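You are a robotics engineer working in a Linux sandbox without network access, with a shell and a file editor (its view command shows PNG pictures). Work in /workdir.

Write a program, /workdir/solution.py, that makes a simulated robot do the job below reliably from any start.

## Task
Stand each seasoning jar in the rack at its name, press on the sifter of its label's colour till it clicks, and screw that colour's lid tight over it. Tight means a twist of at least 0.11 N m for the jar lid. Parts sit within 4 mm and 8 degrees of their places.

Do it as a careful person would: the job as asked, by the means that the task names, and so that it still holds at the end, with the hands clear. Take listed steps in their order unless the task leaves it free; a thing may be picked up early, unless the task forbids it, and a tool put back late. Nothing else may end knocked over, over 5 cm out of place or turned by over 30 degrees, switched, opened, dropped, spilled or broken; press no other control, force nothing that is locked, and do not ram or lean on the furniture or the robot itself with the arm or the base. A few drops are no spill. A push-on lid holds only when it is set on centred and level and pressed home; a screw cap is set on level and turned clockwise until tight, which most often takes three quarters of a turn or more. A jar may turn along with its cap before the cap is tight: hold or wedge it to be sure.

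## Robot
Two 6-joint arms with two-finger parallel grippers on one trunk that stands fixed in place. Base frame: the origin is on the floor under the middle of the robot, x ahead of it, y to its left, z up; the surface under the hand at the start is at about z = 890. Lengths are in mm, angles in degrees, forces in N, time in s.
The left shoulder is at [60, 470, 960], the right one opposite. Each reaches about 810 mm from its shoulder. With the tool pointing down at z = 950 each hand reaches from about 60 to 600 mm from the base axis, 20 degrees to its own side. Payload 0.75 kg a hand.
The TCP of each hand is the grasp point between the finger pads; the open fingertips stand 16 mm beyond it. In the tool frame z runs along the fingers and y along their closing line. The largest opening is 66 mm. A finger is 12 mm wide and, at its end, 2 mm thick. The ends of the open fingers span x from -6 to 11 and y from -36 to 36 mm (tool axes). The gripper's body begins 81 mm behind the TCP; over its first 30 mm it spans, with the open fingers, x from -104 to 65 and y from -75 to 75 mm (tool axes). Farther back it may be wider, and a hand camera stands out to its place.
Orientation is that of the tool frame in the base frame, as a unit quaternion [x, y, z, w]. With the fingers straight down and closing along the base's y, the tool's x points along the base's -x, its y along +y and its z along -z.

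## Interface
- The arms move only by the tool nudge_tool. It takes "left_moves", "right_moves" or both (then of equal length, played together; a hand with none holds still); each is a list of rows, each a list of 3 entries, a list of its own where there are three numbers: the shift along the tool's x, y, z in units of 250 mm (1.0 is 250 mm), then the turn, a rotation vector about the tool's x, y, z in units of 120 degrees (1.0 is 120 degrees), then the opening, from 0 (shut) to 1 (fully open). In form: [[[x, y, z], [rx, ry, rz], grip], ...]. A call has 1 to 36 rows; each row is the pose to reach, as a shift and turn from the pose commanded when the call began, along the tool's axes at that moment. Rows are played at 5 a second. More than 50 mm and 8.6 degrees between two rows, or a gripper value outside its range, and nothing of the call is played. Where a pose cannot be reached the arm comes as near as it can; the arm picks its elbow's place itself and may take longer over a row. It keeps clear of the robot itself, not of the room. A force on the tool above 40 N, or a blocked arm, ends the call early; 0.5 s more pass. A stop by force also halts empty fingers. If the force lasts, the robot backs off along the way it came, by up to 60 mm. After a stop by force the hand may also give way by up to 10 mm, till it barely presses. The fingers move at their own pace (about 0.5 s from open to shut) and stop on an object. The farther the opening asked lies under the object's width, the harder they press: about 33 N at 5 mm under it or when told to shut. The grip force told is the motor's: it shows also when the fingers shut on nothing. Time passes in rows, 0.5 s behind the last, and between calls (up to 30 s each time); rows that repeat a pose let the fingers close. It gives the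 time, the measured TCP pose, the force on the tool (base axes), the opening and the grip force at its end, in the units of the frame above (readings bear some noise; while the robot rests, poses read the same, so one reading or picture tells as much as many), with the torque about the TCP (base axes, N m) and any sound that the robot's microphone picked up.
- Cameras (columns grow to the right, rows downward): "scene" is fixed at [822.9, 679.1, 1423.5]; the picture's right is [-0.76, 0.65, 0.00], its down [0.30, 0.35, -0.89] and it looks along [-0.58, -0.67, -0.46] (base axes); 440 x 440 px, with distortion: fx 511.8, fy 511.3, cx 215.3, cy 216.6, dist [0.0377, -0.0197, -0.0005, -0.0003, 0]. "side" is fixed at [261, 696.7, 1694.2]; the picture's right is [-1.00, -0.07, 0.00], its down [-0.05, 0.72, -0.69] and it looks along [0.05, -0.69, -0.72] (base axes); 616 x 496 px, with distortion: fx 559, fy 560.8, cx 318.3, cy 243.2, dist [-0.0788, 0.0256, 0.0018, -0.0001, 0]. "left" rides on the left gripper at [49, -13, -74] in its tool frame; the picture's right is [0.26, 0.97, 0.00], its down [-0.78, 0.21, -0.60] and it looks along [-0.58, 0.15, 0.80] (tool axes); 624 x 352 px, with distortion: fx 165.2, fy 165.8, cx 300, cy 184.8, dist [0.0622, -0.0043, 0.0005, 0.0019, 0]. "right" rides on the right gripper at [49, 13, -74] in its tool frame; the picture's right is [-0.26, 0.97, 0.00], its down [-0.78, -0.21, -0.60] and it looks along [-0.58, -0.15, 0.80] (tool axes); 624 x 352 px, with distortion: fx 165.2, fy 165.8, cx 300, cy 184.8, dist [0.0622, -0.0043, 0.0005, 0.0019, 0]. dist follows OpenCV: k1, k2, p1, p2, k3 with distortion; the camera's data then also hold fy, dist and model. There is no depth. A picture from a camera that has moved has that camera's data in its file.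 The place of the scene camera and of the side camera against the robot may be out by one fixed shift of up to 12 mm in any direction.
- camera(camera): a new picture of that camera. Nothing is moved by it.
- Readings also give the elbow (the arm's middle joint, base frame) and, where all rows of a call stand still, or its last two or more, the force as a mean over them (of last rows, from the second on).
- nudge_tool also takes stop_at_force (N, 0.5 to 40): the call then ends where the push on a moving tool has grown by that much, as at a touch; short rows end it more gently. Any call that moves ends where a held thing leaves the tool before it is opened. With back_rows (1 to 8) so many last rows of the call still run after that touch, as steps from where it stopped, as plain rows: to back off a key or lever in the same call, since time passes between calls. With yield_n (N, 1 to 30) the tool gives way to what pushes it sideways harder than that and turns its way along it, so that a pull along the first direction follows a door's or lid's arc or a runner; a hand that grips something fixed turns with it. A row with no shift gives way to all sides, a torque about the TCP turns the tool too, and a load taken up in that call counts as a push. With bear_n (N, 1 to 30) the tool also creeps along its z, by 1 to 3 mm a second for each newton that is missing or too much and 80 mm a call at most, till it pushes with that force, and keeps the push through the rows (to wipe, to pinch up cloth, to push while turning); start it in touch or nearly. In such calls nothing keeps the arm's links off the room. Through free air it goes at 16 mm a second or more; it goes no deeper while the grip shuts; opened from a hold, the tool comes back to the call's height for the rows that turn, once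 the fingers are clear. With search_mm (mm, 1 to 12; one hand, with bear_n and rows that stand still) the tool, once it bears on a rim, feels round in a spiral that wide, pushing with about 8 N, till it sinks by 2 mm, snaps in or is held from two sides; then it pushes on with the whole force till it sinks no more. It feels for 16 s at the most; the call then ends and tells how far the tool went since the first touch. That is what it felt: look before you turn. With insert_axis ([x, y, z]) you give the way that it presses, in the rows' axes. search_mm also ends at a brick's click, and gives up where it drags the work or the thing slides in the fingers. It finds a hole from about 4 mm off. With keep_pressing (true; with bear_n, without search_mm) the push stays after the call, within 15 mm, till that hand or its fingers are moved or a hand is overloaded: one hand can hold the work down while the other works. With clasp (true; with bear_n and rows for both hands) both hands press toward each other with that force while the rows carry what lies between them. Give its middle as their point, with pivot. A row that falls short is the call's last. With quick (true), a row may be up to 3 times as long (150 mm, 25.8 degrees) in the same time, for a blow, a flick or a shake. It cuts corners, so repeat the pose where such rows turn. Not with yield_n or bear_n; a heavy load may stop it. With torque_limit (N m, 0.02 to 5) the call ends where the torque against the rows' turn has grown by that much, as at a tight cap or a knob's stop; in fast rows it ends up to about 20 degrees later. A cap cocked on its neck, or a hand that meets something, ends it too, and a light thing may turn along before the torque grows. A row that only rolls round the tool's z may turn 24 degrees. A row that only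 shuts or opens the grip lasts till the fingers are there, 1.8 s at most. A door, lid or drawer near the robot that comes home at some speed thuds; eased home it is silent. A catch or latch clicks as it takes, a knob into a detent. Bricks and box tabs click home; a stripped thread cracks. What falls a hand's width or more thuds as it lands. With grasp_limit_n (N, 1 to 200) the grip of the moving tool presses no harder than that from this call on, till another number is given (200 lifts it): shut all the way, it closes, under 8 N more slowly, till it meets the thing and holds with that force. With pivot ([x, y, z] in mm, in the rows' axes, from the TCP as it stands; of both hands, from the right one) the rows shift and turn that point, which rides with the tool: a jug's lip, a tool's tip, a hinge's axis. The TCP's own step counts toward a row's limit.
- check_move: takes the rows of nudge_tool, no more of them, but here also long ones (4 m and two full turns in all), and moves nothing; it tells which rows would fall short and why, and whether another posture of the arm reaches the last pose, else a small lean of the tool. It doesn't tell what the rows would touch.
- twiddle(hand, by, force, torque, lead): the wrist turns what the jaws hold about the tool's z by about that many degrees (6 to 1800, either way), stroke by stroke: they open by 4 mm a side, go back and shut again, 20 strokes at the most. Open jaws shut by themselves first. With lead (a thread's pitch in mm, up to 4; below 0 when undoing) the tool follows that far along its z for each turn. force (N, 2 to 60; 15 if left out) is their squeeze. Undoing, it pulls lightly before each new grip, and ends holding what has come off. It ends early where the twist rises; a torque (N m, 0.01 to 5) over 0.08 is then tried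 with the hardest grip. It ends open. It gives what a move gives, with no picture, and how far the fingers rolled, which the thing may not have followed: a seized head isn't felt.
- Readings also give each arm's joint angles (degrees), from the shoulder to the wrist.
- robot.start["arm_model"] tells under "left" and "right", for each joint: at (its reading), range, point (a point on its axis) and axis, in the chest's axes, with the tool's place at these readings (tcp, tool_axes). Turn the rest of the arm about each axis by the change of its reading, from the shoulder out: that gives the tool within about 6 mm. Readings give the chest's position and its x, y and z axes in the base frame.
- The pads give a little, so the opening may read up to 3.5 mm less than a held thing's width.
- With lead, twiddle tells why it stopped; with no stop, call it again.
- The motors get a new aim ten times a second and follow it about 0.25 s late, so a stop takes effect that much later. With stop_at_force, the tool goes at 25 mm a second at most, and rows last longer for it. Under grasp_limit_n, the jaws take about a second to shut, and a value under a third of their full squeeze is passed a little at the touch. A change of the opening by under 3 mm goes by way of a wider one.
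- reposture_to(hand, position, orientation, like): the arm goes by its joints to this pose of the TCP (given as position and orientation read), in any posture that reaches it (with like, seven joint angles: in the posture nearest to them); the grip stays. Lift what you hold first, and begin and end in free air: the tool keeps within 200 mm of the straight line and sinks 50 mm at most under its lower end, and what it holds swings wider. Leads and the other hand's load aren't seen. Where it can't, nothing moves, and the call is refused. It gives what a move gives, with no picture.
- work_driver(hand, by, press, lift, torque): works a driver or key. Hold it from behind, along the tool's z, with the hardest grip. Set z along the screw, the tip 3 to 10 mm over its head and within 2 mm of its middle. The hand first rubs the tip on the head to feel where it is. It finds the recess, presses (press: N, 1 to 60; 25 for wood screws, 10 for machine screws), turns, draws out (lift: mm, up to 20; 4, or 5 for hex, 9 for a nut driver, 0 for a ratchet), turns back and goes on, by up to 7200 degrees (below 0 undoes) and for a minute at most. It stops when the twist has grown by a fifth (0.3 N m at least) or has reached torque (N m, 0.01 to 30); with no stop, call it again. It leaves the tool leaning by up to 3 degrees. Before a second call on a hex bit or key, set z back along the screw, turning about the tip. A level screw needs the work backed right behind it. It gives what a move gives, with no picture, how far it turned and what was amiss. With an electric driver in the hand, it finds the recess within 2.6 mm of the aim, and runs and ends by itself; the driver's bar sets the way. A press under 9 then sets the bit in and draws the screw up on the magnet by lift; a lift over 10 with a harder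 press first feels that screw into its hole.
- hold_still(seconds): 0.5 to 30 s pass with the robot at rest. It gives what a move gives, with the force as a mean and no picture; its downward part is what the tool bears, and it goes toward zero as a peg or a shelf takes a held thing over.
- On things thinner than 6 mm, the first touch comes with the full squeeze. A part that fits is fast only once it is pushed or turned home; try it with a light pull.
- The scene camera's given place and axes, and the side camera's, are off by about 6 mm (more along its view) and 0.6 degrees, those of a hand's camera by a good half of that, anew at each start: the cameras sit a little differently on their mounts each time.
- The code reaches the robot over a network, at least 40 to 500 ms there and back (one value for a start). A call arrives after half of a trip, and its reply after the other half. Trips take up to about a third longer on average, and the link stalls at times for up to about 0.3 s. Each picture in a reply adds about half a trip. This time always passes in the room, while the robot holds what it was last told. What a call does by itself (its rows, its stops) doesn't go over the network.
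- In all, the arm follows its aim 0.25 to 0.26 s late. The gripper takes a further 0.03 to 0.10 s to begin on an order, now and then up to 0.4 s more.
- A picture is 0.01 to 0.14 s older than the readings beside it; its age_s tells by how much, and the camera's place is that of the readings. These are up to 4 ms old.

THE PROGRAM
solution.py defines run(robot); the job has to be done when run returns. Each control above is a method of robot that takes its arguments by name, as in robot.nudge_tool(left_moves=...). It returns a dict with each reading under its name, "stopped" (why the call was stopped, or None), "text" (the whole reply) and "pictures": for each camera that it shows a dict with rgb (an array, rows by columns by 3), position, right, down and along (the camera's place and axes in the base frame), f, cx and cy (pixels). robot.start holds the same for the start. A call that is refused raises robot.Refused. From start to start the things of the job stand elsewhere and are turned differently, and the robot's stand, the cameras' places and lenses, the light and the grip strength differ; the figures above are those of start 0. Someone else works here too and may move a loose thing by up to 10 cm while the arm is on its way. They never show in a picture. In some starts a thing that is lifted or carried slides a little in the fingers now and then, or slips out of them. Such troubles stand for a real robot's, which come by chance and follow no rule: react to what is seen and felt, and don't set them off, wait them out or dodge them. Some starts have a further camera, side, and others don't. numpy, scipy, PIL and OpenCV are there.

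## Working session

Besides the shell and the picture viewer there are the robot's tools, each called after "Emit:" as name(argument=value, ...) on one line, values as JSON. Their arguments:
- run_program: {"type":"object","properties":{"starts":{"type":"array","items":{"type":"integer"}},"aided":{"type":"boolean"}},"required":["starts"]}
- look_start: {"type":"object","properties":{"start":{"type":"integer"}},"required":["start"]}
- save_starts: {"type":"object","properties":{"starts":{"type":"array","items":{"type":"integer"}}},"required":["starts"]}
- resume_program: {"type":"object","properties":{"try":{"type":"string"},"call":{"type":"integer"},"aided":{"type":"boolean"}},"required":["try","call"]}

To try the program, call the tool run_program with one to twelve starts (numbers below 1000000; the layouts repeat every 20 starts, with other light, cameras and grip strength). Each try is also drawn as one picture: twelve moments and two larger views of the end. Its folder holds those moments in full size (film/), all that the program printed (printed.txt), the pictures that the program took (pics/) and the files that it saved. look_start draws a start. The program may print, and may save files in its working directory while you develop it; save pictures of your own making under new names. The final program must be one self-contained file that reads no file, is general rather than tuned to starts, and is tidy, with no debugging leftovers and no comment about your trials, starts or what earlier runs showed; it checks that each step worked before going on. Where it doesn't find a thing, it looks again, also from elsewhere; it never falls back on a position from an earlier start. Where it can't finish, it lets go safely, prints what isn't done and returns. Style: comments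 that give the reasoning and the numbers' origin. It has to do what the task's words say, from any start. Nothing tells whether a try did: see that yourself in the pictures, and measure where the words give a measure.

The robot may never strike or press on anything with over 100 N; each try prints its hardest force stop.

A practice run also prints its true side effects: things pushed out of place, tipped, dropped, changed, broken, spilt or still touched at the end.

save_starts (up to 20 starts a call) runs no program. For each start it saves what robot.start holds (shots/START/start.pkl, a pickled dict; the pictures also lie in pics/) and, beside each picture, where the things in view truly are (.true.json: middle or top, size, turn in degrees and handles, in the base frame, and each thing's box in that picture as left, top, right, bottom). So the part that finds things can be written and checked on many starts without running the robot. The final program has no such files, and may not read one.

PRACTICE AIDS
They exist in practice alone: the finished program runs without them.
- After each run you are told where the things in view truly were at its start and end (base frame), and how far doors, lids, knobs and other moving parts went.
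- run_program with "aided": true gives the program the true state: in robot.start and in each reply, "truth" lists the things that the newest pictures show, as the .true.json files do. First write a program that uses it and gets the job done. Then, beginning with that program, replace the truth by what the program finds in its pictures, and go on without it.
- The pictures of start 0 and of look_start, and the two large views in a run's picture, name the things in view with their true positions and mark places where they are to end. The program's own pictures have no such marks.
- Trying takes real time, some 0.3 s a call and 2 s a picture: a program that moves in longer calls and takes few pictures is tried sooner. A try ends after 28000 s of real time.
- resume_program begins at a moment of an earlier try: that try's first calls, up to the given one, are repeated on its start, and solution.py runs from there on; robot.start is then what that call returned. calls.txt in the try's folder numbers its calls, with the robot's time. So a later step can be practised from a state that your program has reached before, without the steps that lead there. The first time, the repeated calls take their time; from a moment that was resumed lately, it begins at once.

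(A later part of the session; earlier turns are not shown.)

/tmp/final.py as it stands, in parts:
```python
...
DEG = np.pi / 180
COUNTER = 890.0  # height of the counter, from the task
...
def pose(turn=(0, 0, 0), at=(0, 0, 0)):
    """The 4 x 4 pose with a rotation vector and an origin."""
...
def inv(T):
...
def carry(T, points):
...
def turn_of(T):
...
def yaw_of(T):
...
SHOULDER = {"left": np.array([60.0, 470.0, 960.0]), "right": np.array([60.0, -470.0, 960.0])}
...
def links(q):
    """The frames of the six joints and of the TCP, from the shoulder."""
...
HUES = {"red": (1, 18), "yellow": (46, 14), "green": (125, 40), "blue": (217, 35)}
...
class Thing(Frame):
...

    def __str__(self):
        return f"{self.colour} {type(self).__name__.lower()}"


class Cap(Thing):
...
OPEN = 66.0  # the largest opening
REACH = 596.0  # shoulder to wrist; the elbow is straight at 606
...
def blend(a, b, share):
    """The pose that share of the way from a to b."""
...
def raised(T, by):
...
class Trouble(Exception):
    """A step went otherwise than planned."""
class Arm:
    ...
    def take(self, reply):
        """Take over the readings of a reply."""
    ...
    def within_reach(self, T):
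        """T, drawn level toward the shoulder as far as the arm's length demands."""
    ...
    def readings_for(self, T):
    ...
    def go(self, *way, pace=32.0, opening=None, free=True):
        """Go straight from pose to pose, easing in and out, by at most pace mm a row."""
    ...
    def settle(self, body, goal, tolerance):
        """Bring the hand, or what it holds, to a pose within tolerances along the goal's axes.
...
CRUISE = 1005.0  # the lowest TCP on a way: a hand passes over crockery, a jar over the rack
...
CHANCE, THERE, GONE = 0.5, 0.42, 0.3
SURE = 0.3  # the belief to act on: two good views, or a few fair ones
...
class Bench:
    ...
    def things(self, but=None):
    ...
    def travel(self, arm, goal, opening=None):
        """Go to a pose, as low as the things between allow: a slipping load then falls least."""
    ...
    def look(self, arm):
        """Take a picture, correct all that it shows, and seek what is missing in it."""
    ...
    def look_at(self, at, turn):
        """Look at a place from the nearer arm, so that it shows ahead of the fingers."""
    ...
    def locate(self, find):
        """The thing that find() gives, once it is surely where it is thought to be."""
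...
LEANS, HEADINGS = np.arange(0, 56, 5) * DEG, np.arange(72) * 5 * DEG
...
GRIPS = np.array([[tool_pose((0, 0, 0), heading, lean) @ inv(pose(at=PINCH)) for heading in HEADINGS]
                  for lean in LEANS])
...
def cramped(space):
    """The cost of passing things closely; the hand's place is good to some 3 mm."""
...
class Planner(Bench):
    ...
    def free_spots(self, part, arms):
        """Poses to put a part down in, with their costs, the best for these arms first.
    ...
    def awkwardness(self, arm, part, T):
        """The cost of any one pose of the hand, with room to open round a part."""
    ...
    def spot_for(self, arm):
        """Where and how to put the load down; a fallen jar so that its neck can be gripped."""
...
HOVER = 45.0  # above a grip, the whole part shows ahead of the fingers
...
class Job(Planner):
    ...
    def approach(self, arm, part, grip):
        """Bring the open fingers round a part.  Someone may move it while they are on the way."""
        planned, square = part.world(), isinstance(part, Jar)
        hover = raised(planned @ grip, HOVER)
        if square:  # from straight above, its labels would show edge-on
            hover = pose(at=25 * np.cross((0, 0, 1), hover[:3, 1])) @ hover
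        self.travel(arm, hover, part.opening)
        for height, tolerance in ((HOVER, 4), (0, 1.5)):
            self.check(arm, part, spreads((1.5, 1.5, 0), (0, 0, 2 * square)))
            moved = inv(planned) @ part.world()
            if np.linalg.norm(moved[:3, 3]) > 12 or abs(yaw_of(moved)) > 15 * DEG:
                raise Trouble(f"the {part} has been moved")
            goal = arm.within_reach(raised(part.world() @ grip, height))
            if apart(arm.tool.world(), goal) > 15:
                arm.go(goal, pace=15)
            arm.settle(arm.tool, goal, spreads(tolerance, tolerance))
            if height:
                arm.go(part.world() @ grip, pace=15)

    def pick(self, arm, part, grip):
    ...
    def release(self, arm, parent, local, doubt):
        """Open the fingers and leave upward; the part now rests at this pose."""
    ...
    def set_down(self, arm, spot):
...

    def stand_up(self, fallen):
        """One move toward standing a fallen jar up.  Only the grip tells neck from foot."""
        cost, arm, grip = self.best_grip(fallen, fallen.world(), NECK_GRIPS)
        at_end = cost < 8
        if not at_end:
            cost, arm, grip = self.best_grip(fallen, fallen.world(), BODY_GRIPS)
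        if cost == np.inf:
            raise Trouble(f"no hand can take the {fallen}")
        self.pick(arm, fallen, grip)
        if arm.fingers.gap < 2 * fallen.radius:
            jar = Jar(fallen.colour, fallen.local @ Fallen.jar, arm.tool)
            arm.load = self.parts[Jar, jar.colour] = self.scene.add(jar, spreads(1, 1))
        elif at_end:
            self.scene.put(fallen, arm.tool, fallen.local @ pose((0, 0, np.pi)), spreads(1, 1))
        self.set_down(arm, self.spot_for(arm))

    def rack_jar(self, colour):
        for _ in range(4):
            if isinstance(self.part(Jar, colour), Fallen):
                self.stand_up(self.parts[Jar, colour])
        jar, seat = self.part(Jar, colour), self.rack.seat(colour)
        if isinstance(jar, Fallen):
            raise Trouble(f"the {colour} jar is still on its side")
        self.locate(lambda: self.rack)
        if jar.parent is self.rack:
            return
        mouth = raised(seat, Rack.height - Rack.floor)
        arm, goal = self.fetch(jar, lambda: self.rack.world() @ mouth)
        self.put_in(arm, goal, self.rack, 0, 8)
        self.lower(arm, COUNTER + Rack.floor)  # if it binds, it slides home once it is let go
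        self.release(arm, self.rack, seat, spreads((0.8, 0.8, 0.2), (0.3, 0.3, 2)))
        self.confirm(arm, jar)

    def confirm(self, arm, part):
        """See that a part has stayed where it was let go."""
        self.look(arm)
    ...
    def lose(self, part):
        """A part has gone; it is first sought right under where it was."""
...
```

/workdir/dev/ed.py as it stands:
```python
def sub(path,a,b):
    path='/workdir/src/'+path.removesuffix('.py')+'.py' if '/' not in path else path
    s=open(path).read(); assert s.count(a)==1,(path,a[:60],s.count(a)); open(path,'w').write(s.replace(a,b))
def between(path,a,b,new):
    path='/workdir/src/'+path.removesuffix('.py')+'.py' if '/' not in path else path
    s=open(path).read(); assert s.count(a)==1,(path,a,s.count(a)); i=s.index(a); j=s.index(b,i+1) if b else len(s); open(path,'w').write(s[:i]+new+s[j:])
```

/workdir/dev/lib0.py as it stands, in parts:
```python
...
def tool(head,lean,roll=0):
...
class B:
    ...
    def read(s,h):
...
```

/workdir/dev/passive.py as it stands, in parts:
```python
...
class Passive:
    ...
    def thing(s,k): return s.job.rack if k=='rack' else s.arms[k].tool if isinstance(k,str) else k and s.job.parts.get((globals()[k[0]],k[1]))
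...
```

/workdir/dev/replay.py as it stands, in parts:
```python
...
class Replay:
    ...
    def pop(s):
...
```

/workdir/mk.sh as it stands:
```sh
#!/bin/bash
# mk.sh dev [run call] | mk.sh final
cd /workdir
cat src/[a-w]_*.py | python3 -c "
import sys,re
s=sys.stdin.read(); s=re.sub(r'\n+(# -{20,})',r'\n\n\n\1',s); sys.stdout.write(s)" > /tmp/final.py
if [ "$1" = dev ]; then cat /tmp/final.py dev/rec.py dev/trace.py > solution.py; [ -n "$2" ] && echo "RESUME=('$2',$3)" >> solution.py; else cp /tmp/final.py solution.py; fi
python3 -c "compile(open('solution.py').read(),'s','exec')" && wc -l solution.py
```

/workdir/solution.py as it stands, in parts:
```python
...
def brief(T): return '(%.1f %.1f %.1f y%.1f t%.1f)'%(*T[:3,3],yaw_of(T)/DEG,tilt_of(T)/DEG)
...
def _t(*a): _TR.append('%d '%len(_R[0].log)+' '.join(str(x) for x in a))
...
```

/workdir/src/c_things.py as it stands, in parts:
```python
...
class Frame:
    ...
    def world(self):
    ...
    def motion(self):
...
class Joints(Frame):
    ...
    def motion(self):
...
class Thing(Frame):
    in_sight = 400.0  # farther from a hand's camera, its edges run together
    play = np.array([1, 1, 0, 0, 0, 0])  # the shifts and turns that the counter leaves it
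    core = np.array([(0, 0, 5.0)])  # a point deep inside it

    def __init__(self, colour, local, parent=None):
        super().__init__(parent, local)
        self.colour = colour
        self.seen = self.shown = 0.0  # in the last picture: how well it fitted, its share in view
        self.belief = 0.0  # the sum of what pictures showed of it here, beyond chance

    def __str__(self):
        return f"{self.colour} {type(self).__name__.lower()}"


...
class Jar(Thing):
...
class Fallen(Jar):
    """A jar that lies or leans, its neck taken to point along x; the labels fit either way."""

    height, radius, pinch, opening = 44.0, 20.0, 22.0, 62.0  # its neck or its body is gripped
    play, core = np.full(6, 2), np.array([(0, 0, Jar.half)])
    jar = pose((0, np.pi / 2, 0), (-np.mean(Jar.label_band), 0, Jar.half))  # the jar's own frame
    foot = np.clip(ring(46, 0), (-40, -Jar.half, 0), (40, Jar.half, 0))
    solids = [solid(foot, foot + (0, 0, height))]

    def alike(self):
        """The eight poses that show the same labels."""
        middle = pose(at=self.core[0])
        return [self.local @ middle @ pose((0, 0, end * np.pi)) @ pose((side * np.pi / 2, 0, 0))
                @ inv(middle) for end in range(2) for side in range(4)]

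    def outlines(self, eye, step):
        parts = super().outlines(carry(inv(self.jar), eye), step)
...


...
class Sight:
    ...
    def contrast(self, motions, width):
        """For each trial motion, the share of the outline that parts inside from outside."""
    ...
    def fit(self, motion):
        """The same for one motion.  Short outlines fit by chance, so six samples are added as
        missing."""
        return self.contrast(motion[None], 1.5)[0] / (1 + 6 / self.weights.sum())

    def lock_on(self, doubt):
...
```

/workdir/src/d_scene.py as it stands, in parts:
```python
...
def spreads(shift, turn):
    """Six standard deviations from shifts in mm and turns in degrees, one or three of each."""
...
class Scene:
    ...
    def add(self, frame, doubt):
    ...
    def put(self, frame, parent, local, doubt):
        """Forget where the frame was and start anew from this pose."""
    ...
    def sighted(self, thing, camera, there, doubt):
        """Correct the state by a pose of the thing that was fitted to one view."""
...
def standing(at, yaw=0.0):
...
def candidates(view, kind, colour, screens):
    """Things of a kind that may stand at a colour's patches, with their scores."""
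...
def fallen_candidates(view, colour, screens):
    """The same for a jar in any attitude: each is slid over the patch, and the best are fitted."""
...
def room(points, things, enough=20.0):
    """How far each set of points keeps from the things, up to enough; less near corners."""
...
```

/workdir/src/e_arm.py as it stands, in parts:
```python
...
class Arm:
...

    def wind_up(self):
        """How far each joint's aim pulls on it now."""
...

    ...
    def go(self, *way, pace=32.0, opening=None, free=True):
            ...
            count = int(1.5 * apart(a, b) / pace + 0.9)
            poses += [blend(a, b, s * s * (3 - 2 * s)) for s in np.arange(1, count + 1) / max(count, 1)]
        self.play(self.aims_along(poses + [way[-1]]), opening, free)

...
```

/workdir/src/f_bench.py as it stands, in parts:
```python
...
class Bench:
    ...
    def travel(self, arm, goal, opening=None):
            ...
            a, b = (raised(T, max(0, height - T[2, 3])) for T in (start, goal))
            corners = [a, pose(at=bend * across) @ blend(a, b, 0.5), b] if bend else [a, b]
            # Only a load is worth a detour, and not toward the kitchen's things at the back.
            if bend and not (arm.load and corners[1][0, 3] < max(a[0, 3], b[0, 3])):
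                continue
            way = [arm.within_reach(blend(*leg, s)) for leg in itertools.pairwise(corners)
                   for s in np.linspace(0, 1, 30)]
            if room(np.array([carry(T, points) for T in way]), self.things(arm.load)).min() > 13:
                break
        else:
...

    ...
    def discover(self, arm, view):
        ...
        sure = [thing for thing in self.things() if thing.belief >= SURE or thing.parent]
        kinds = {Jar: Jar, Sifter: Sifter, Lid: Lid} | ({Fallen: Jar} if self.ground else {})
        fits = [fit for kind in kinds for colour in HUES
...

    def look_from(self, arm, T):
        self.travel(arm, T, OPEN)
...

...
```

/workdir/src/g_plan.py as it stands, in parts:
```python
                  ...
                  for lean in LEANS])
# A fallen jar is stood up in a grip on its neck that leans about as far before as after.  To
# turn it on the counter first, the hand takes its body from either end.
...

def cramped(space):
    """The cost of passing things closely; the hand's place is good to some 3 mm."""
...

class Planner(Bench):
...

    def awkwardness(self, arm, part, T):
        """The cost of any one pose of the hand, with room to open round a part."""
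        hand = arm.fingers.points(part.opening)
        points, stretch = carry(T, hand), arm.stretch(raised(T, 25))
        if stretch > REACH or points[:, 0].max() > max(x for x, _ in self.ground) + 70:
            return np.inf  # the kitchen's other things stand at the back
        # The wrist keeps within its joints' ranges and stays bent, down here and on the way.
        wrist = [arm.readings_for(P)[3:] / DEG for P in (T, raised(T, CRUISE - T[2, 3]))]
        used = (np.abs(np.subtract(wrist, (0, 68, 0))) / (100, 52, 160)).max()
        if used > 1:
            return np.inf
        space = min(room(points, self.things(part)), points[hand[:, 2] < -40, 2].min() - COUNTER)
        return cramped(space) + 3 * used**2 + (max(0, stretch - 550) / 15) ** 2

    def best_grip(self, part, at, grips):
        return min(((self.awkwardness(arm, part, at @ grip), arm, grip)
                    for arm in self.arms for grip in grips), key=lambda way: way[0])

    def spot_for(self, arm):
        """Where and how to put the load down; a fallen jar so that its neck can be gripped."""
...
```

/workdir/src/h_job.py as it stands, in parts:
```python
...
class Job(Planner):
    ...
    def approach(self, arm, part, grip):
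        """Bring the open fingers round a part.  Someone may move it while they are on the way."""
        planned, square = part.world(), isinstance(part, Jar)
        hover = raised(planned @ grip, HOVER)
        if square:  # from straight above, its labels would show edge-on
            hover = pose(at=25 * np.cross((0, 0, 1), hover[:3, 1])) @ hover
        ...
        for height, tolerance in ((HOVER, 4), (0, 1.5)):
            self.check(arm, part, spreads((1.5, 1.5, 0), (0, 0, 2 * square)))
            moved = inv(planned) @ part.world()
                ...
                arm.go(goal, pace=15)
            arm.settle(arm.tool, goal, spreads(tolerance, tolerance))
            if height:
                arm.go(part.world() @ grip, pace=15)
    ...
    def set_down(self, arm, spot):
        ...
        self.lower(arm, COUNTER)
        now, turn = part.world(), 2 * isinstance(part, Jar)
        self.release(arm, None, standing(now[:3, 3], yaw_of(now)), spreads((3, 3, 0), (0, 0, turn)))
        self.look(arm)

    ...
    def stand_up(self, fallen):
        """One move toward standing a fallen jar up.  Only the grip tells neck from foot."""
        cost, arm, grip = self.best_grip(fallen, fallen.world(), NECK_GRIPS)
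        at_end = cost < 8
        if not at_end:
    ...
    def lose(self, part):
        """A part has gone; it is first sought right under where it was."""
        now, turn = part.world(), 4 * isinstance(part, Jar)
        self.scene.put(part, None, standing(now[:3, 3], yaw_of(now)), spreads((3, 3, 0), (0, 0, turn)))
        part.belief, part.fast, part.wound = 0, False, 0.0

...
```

```bash
cd /workdir && cat > /tmp/e8.py <<'EOF'
exec(open('/workdir/dev/ed.py').read())
sub('c_things','''    core = np.array([(0, 0, 5.0)])  # a point deep inside it
''','''    core = np.array([(0, 0, 5.0)])  # a point deep inside it
    luck = 0.0  # how much better than others it fits a picture by chance
''')
sub('c_things','''    play, core = np.full(6, 2), np.array([(0, 0, Jar.half)])
''','''    play, core, luck = np.full(6, 2), np.array([(0, 0, Jar.half)]), 0.1
''')
sub('c_things','''        """The same for one motion.  Short outlines fit by chance, so six samples are added as
        missing."""
        return self.contrast(motion[None], 1.5)[0] / (1 + 6 / self.weights.sum())
''','''        """The same for one motion.  Short outlines fit by chance, so six samples are added as
        missing."""
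        return self.contrast(motion[None], 1.5)[0] / (1 + 6 / self.weights.sum()) - self.thing.luck
''')
# arm
sub('e_arm','''    def wind_up(self):''','''    def path(self, a, b, shares):
        """Poses along the straight line from a to b.

        A wide turn follows the joints: the short way round may lead past the wrist's stop.
        """
        poses = [blend(a, b, share) for share in shares]
        ends = np.array([self.readings_for(T) for T in (a, b)]) + self.joints.error
        if np.ptp(ends, axis=0).max() > 100 * DEG:
            for T, share in zip(poses, shares):
                T[:3, :3] = (self.base.local @ links((1 - share, share) @ ends)[-1])[:3, :3]
        return poses

    def wind_up(self):''')
sub('e_arm','''            poses += [blend(a, b, s * s * (3 - 2 * s)) for s in np.arange(1, count + 1) / max(count, 1)]
''','''            shares = np.linspace(0, 1, count + 1)[1:]
            poses += self.path(a, b, shares**2 * (3 - 2 * shares))
''')
# bench
sub('f_bench','''            corners = [a, pose(at=bend * across) @ blend(a, b, 0.5), b] if bend else [a, b]
''','''            middle = pose(at=bend * across) @ arm.path(a, b, [0.5])[0]
            corners = [a, middle, b] if bend else [a, b]
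''')
sub('f_bench','''not (arm.load and corners[1][0, 3] < max(a[0, 3], b[0, 3])):''','''not (arm.load and middle[0, 3] < max(a[0, 3], b[0, 3])):''')
sub('f_bench','''            way = [arm.within_reach(blend(*leg, s)) for leg in itertools.pairwise(corners)
                   for s in np.linspace(0, 1, 30)]
''','''            way = [arm.within_reach(T) for leg in itertools.pairwise(corners)
                   for T in arm.path(*leg, np.linspace(0, 1, 30))]
''')
between('f_bench','        kinds = {Jar: Jar','    def look_from','''        screens, fits = sure + [arm.fingers], []
        for kind, colour in itertools.product((Jar, Sifter, Lid), HUES):
            if self.parts.get((kind, colour)) not in sure:
                fits += [(*fit, kind) for fit in candidates(view, kind, colour, screens)]
                if kind is Jar and self.ground:  # after the survey, it may have fallen
                    fits += [(*fit, kind) for fit in fallen_candidates(view, colour, screens)]
        for score, found, kind in sorted(fits, key=lambda fit: -fit[0]):
            key, there = (kind, found.colour), found.world()
            free = room(carry(there, found.core), sure, 30.0) > found.radius - 4
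            known = self.parts.get(key)
            if free and known not in sure and score - CHANCE > 0.1 + (known.belief if known else 0):
                if type(known) is not type(found):
                    self.parts[key] = self.scene.add(found, np.zeros(6))
                part = self.parts[key]
                self.scene.put(part, None, there, spreads(20, 20) * part.play)
                # The fit tells nothing of the motions that the counter was taken to rule out.
                self.scene.sighted(part, arm.camera, there,
                                   np.where(part.play, spreads(2, 4) * part.play, spreads(50, 90)))
                part.belief = min(score - CHANCE, 0.8 * SURE)  # one view alone can deceive
                sure.append(part)

''')
# plan
between('g_plan','# A fallen jar is stood up','def cramped','''# A fallen jar is stood up in a grip on its neck.  Where the hand can't get at the neck, it takes
# the body from either end and lays the jar down elsewhere.
NECK_GRIPS = [Fallen.jar @ raised(grip, Jar.pinch) for grip in GRIPS[1::2, ::3].reshape(-1, 4, 4)]
BODY_GRIPS = [pose(at=(x, 0, Fallen.pinch)) @ grip for x in (-14, 0, 10)
              for grip in GRIPS[::2, ::36].reshape(-1, 4, 4)]


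''')
between('g_plan','    def awkwardness','    def spot_for','''    def awkwardness(self, arm, part, T):
        """The cost of any one pose of the hand, with room to open round a part."""
        stretch = arm.stretch(raised(T, 25))
        if stretch > REACH or T[2, 2] > -np.cos(LEANS[-1] + DEG):
            return np.inf
        # The wrist keeps within its joints' ranges and stays bent, down here and on the way.
        wrist = [arm.readings_for(P)[3:] / DEG for P in (T, raised(T, CRUISE - T[2, 3]))]
        used = (np.abs(np.subtract(wrist, (0, 68, 0))) / (100, 52, 160)).max()
        points = carry(T, arm.fingers.points(part.opening))
        if used > 1 or points[:, 0].max() > max(x for x, _ in self.ground) + 70:
            return np.inf  # the kitchen's other things stand at the back
        space = min(room(points, self.things(part)), points[:, 2].min() - COUNTER)
        return cramped(space) + 3 * used**2 + (max(0, stretch - 550) / 15) ** 2

    def best_grip(self, part, at, grips):
        return min(((self.awkwardness(arm, part, at @ grip), arm, grip)
                    for arm in self.arms for grip in grips), key=lambda way: way[0])

''')
# job
sub('h_job','''        planned, square = part.world(), isinstance(part, Jar)
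        hover = raised(planned @ grip, HOVER)
        if square:  #''','''        planned = part.world()
        hover = raised(planned @ grip, HOVER)
        if type(part) is Jar:  #''')
sub('h_job','''spreads((1.5, 1.5, 0), (0, 0, 2 * square)))''','''spreads(1.5, 2) * part.play)''')
sub('h_job','''            arm.settle(arm.tool, goal, spreads(tolerance, tolerance))
''','''            if arm.settle(arm.tool, goal, spreads(tolerance, tolerance)) > 4:
                raise Trouble(f"the {arm.side} hand does not get to the {part}")
''')
sub('h_job','''        now, turn = part.world(), 2 * isinstance(part, Jar)
        self.release(arm, None, standing(now[:3, 3], yaw_of(now)), spreads((3, 3, 0), (0, 0, turn)))
''','''        now = part.world()
        self.release(arm, None, standing(now[:3, 3], yaw_of(now)), spreads(3, 2) * part.play)
''')
sub('h_job','''        now, turn = part.world(), 4 * isinstance(part, Jar)
        self.scene.put(part, None, standing(now[:3, 3], yaw_of(now)), spreads((3, 3, 0), (0, 0, turn)))
''','''        now = part.world()
        self.scene.put(part, None, standing(now[:3, 3], yaw_of(now)), spreads(3, 4) * part.play)
''')
sub('h_job','''        cost, arm, grip = self.best_grip(fallen, fallen.world(), NECK_GRIPS)
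''','''        # Of a leaning jar, the upper end is tried as the neck.
        upward = max(fallen.alike(), key=lambda T: T[2, 2] + T[2, 0] * (abs(T[2, 0]) > 0.2)
                     + 0.1 * T[:3, 0] @ fallen.local[:3, 0])
        self.scene.put(fallen, None, upward, spreads(1, 1))
        cost, arm, grip = self.best_grip(fallen, fallen.world(), NECK_GRIPS)
''')
EOF
python3 /tmp/e8.py && cat > dev/fp.py <<'EOF'
# passive replay with the current source: fp.py RUN loss_call colour last_call
exec(open('/workdir/dev/replay.py').read())
r=Replay(sys.argv[1]); loss,c,last=int(sys.argv[2]),sys.argv[3],int(sys.argv[4]); job=Job(r); A={a.side:a for a in job.arms}
name={'red':'chilli','yellow':'sesame','green':'seaweed','blue':'sea salt'}[c]+' jar'
while r.n<last:
    n,kw,_=r.old[r.n]
    if r.n==34: job.ground=[t.world()[:2,3] for t in job.things() if t.belief>=SURE]
    if r.n==loss: job.lose(job.parts[Jar,c])
    if n!='camera':
        a=A['left' if 'left_moves' in kw else 'right']; a.take(r.pop()); a.opening=kw[a.side+'_moves'][-1][2]*66; continue
    if 34<r.n<loss: r.pop(); continue
    job.look(A[kw['camera']]); p=job.parts.get((Jar,c))
    if r.n>loss:
        t=[t for t in r.last_truth if t['name']==name]; W=p.world()
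        if not t: continue
        t=t[0]; F=type(p) is Fallen
        print(r.n,p,'bel %.2f seen %.2f/%.1f'%(p.belief,p.seen,p.shown),(carry(W,np.array([0,0,22. if F else 39]))-t['centre']).round(),'tilt %.0f/%d'%(np.arccos(abs(W[2,0 if F else 2]))/DEG,t['tilt']))
        if p.belief>=SURE:
            if F:
                p.local=max(p.alike(), key=lambda T: T[2, 2] + T[2, 0] * (abs(T[2, 0]) > 0.2)+ 0.1 * T[:3, 0] @ p.local[:3, 0]); t0=time.time()
                for G in (NECK_GRIPS,BODY_GRIPS):
                    k,a,g=job.best_grip(p,p.world(),G); print('   grip %.1f'%k,a.side,(a.readings_for(p.world()@g)/DEG).round(),'%.1fs'%(time.time()-t0))
            break
EOF
export OMP_NUM_THREADS=1 OPENBLAS_NUM_THREADS=1
(for a in "019_start148 48 red 94" "019_start146 194 yellow 240" "019_start145 178 green 200" "019_start145 67 blue 100"; do echo $a; python3 dev/fp.py $a; done) > /tmp/a.txt 2>&1 & (for a in "019_start150 47 blue 100" "019_start147 138 green 180" "019_start149 71 blue 100" "017_start128 51 red 100" "019_start148 203 yellow 240"; do echo $a; python3 dev/fp.py $a; done) >/tmp/b.txt 2>&1; wait; cat /tmp/a.txt /tmp/b.txt
```

```text
019_start148 48 red 94
51 red fallen bel 0.16 seen 0.66/0.8 [ 1.  8. -7.] tilt 39/38
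53 red fallen bel 0.15 seen 0.48/1.0 [-2.  7. -1.] tilt 38/38
55 red fallen bel 0.23 seen 0.64/0.6 [-3.  7. -1.] tilt 37/38
57 red fallen bel 0.23 seen 0.00/0.0 [-2.  7. -1.] tilt 37/38
59 red fallen bel 0.21 seen 0.47/0.9 [-2.  6. -0.] tilt 37/38
61 red fallen bel 0.21 seen 0.00/0.0 [-2.  6. -0.] tilt 37/38
63 red fallen bel 0.21 seen 0.00/0.0 [-2.  6. -0.] tilt 37/38
65 red fallen bel 0.26 seen 0.57/0.8 [-3.  7. -0.] tilt 37/38
67 red fallen bel 0.26 seen 0.00/0.0 [-3.  7. -0.] tilt 37/38
69 red fallen bel 0.26 seen 0.00/0.0 [-3.  7. -0.] tilt 37/38
71 red fallen bel 0.26 seen 0.00/0.0 [-3.  6. -0.] tilt 37/38
73 red fallen bel 0.28 seen 0.55/0.6 [-3.  6. -0.] tilt 37/38
75 red fallen bel 0.26 seen 0.45/0.4 [-2.  6. -0.] tilt 37/38
77 red fallen bel 0.32 seen 0.59/0.6 [-3.  7. -0.] tilt 37/38
   grip 0.1 left [-30.  24.  76.  -1.  59.  19.] 0.0s
   grip 3.7 left [ -27.   34.   60.   -6.   83. -146.] 0.0s
019_start146 194 yellow 240
197 yellow fallen bel 0.24 seen 0.77/1.0 [-7.  7.  5.] tilt 57/56
199 yellow fallen bel 0.54 seen 0.80/1.0 [-6.  3.  2.] tilt 55/56
   grip 0.2 left [-51.  20.  85.  23.  70.   1.] 0.0s
   grip 2.2 left [ -35.   14.   95.  -13.   61. -134.] 0.0s
019_start145 178 green 200
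181 green fallen bel 0.24 seen 0.77/0.6 [ 1. -4. -4.] tilt 90/90
183 green fallen bel 0.47 seen 0.75/0.9 [ 0. -3. -2.] tilt 90/90
   grip inf left [ -8.  44.  91. -64. 108. -38.] 0.0s
   grip 0.9 left [-38.  13.  99.   1.  68. -89.] 0.0s
019_start145 67 blue 100
70 blue fallen bel 0.24 seen 0.76/1.0 [-2. -4. -1.] tilt 89/90
72 blue fallen bel 0.44 seen 0.70/1.0 [-3. -6.  2.] tilt 89/90
   grip 1.1 right [13. 26. 94. 60. 56. 83.] 0.0s
   grip 2.0 right [ 22.  29.  80.  38.  59. -72.] 0.0s
019_start150 47 blue 100
50 blue fallen bel 0.24 seen 0.74/1.0 [3. 5. 6.] tilt 32/59
52 blue fallen bel 0.44 seen 0.70/1.0 [-0.  5.  1.] tilt 49/59
   grip 0.1 right [ 36.  15.  90. -15.  68.   9.] 0.0s
   grip 2.7 right [ 26.  -2. 125.  32.  19. -44.] 0.0s
019_start147 138 green 180
141 green fallen bel 0.23 seen 0.73/1.0 [-19. -15.   9.] tilt 31/90
143 green fallen bel 0.47 seen 0.74/1.0 [-18.  -6.  11.] tilt 56/90
   grip 0.2 left [-66.  25.  76.  19.  71.  28.] 0.0s
   grip 0.3 right [ 68.  36.  61. -13.  65.  -9.] 0.1s
019_start149 71 blue 100
74 blue fallen bel 0.24 seen 0.81/1.0 [-1. -2.  1.] tilt 90/90
76 blue fallen bel 0.54 seen 0.80/1.0 [-1. -5.  4.] tilt 90/90
   grip 1.8 right [ 6. 22. 95. 28. 95. 54.] 0.0s
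   grip 0.6 right [ 22.   1. 116.   7.  64.  69.] 0.0s
017_start128 51 red 100
54 red fallen bel 0.19 seen 0.69/1.0 [-3. 10.  2.] tilt 90/90
56 red fallen bel 0.22 seen 0.53/1.0 [-5.  8.  4.] tilt 89/90
58 red fallen bel 0.44 seen 0.72/1.0 [-3. 11.  1.] tilt 90/90
   grip inf left [-42.  61.  53.  73. 106.  65.] 0.0s
   grip 1.4 left [-25.  39.  60.  16.  83. -95.] 0.0s
019_start148 203 yellow 240
206 yellow fallen bel 0.23 seen 0.73/1.0 [-7.  8.  2.] tilt 90/90
208 yellow fallen bel 0.43 seen 0.70/1.0 [-7.  7.  3.] tilt 88/90
   grip inf left [ 10.  73.  28. -66. 145. -60.] 0.0s
   grip 1.5 left [ -28.   11.  119.   63.   52. -111.] 0.0s
```

```bash
cd /workdir && sed -e 's/^            break/            job.scene.loosen(p,spreads(2,float(sys.argv[5])),22)/' -e 's/^            if F:/            if 0:/' dev/fp.py > /tmp/fp2.py; export OMP_NUM_THREADS=1 OPENBLAS_NUM_THREADS=1
(for k in 0 8; do for a in "019_start147 138 green 152" "019_start150 47 blue 56"; do echo $a $k; python3 /tmp/fp2.py $a $k; done; done) > /tmp/a.txt 2>&1 & (for k in 8; do for a in "019_start148 48 red 110" "019_start146 194 yellow 206" ; do echo $a $k; python3 /tmp/fp2.py $a $k; done; done) > /tmp/b.txt 2>&1; wait; cat /tmp/a.txt /tmp/b.txt | grep -v "0.00/0.0"
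```

```text
019_start147 138 green 152 0
141 green fallen bel 0.23 seen 0.73/1.0 [-19. -15.   9.] tilt 31/90
143 green fallen bel 0.47 seen 0.74/1.0 [-18.  -6.  11.] tilt 56/90
145 green fallen bel 0.24 seen 0.03/1.0 [ 1. -3. -4.] tilt 88/90
147 green fallen bel 0.51 seen 0.77/1.0 [ 2.  2. -1.] tilt 89/90
151 green fallen bel 0.83 seen 0.82/1.0 [2. 3. 0.] tilt 90/90
019_start150 47 blue 56 0
50 blue fallen bel 0.24 seen 0.74/1.0 [3. 5. 6.] tilt 32/59
52 blue fallen bel 0.44 seen 0.70/1.0 [-0.  5.  1.] tilt 49/59
54 blue fallen bel 0.74 seen 0.80/1.0 [-6.  3.  2.] tilt 56/59
019_start147 138 green 152 8
141 green fallen bel 0.23 seen 0.73/1.0 [-19. -15.   9.] tilt 31/90
143 green fallen bel 0.47 seen 0.74/1.0 [-18.  -6.  11.] tilt 56/90
145 green fallen bel 0.24 seen 0.04/1.0 [ 1. -7. -7.] tilt 88/90
147 green fallen bel 0.51 seen 0.77/1.0 [ 2.  1. -3.] tilt 88/90
151 green fallen bel 0.84 seen 0.82/1.0 [1. 3. 0.] tilt 89/90
019_start150 47 blue 56 8
50 blue fallen bel 0.24 seen 0.74/1.0 [3. 5. 6.] tilt 32/59
52 blue fallen bel 0.44 seen 0.70/1.0 [-0.  5.  1.] tilt 49/59
54 blue fallen bel 0.74 seen 0.80/1.0 [-6.  3.  2.] tilt 58/59
019_start148 48 red 110 8
51 red fallen bel 0.16 seen 0.66/0.8 [ 1.  8. -7.] tilt 39/38
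53 red fallen bel 0.15 seen 0.48/1.0 [-2.  7. -1.] tilt 38/38
55 red fallen bel 0.23 seen 0.64/0.6 [-3.  7. -1.] tilt 37/38
59 red fallen bel 0.21 seen 0.47/0.9 [-2.  6. -0.] tilt 37/38
65 red fallen bel 0.26 seen 0.57/0.8 [-3.  7. -0.] tilt 37/38
73 red fallen bel 0.28 seen 0.55/0.6 [-3.  6. -0.] tilt 37/38
75 red fallen bel 0.26 seen 0.45/0.4 [-2.  6. -0.] tilt 37/38
77 red fallen bel 0.32 seen 0.59/0.6 [-3.  7. -0.] tilt 37/38
97 red fallen bel 0.40 seen 0.61/0.8 [-3.  7.  0.] tilt 36/38
103 red fallen bel 0.40 seen 0.50/0.8 [-2.  7. -0.] tilt 51/38
105 red fallen bel 0.42 seen 0.52/0.8 [-1.  8. -2.] tilt 37/38
107 red fallen bel 0.47 seen 0.60/0.5 [-1.  8. -2.] tilt 38/38
019_start146 194 yellow 206 8
197 yellow fallen bel 0.24 seen 0.77/1.0 [-7.  7.  5.] tilt 57/56
199 yellow fallen bel 0.54 seen 0.80/1.0 [-6.  3.  2.] tilt 55/56
201 yellow fallen bel 0.71 seen 0.70/0.8 [-6.  5.  4.] tilt 51/56
203 yellow fallen bel 0.94 seen 0.73/1.0 [-5.  2.  2.] tilt 55/56
205 yellow fallen bel 1.00 seen 0.78/1.0 [-5.  2.  1.] tilt 56/56
```

```bash
cd /workdir && cat > /tmp/e9.py <<'EOF'
exec(open('/workdir/dev/ed.py').read())
sub('h_job','''abs(yaw_of(moved)) > 15 * DEG:''','''np.linalg.norm(turn_of(moved)) > 15 * DEG:''')
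between('h_job','    def stand_up(self','        self.locate(lambda: self.rack)\n        if jar.parent','''    def stand_up(self, fallen):
        """One move toward standing a fallen jar up.  Only the grip tells neck from foot."""
        # Of a jar that leans, the upper end is tried as the neck.
        upward = max(fallen.alike(), key=lambda T: T[2, 2] + T[2, 0] * (abs(T[2, 0]) > 0.2)
                     + 0.1 * T[:3, 0] @ fallen.local[:3, 0])
        self.scene.put(fallen, None, upward, spreads(1, 1))
        cost, arm, grip = self.best_grip(fallen, upward, NECK_GRIPS)
        at_end = cost < 8
        if not at_end:
            cost, arm, grip = self.best_grip(fallen, upward, BODY_GRIPS)
        if cost == np.inf:
            raise Trouble(f"no hand can take the {fallen}")
        self.pick(arm, fallen, grip)
        if at_end and arm.fingers.gap < 2 * fallen.radius:
            jar = Jar(fallen.colour, fallen.local @ Fallen.jar, arm.tool)
            arm.load = self.parts[Jar, jar.colour] = self.scene.add(jar, spreads(1, 1))
        elif at_end:
            self.scene.put(fallen, arm.tool, fallen.local @ pose((0, 0, np.pi)), spreads(1, 1))
        self.set_down(arm, self.spot_for(arm))

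    def standing_jar(self, colour):
        jar = self.part(Jar, colour)
        if isinstance(jar, Fallen):  # seen from one side, a label fits more than one attitude
            for turn in (-60, 60):
                self.look_at(jar.world()[:3, 3], turn)
        for _ in range(5):
            jar = self.part(Jar, colour)
            if not isinstance(jar, Fallen):
                return jar
            self.stand_up(jar)
        raise Trouble(f"the {colour} jar does not stand up")

    def rack_jar(self, colour):
        jar, seat = self.standing_jar(colour), self.rack.seat(colour)
''')
sub('c_things','''        return [self.local @ middle''','''        return [self.world() @ middle''')
sub('c_things','''    def alike(self):''','''    def __str__(self):
        return f"fallen {self.colour} jar"

    def alike(self):''')
EOF
python3 /tmp/e9.py; cat > dev/topple.py <<'EOF'
# dev only: lets jars fall, to practise standing them up; stops after the jars
_done=set(); _put=Job.put_in
def _topple(s,arm,goal,onto,rim,depth):
    part=arm.load
    if type(part) is Jar and part.colour not in _done:
        _done.add(part.colour)
        rnd=np.random.default_rng(int(abs(part.world()[0,3]+part.world()[1,3])*10)); xmin=min(x for x,_ in s.ground)
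        if len(_done)==2:
            spots=[T for c,T in s.free_spots(part,[arm]) if c<.3 and np.linalg.norm(T[:3,3]-SHOULDER[arm.side])<540 and T[0,3]>xmin+45]
            for _ in range(400):
                spot=spots[rnd.integers(len(spots))]; way=rnd.uniform(0,2*np.pi)
                R=pose(38*DEG*np.array([np.cos(way),np.sin(way),0]))@pose((0,0,yaw_of(part.world())+rnd.uniform(-1,1)))
                P=pose(at=spot[:3,3]+(0,0,26))@R; T=P@inv(part.local)
                if s.awkwardness(arm,part,T)<4: break
        else:
            for _ in range(100):
                P=blend(part.world(),goal(),rnd.uniform(.4,.95)); P[2,3]=COUNTER+rnd.uniform(42,55); P[:2,3]+=rnd.normal(size=2)*8; T=P@inv(part.local)
                if room(carry(P,part.foot),s.things(part))>10 and P[0,3]>xmin+40: break
        _t('TOPPLE',brief(P))
        s.travel(arm,raised(T,10)); arm.go(T,pace=10)
        arm.load=None; arm.grip(OPEN); arm.go(raised(arm.tool.world(),50),pace=10); arm.load=part; arm.opening=0; arm.grip(0)
    return _put(s,arm,goal,onto,rim,depth)
_topple.__name__='put_in'; Job.put_in=_topple
def _skip(s,c): pass
Job.press_sifter=_skip; Job.screw_lid=_skip
_rj=Job.rack_jar; _n={}
def rack_jar(s,c):
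    _n[c]=_n.get(c,0)+1
    if _n[c]>4 or (len(_done)>2 and c not in _done): print('skip',c); return
    _rj(s,c)
Job.rack_jar=rack_jar
EOF
./mk.sh dev && cat dev/topple.py >> solution.py; rm -rf /tmp/src_020; cp -r src /tmp/src_020; python3 -m pyflakes /tmp/final.py 2>&1 | head
```

```text
1742 solution.py
python3.13: No module named pyflakes
```

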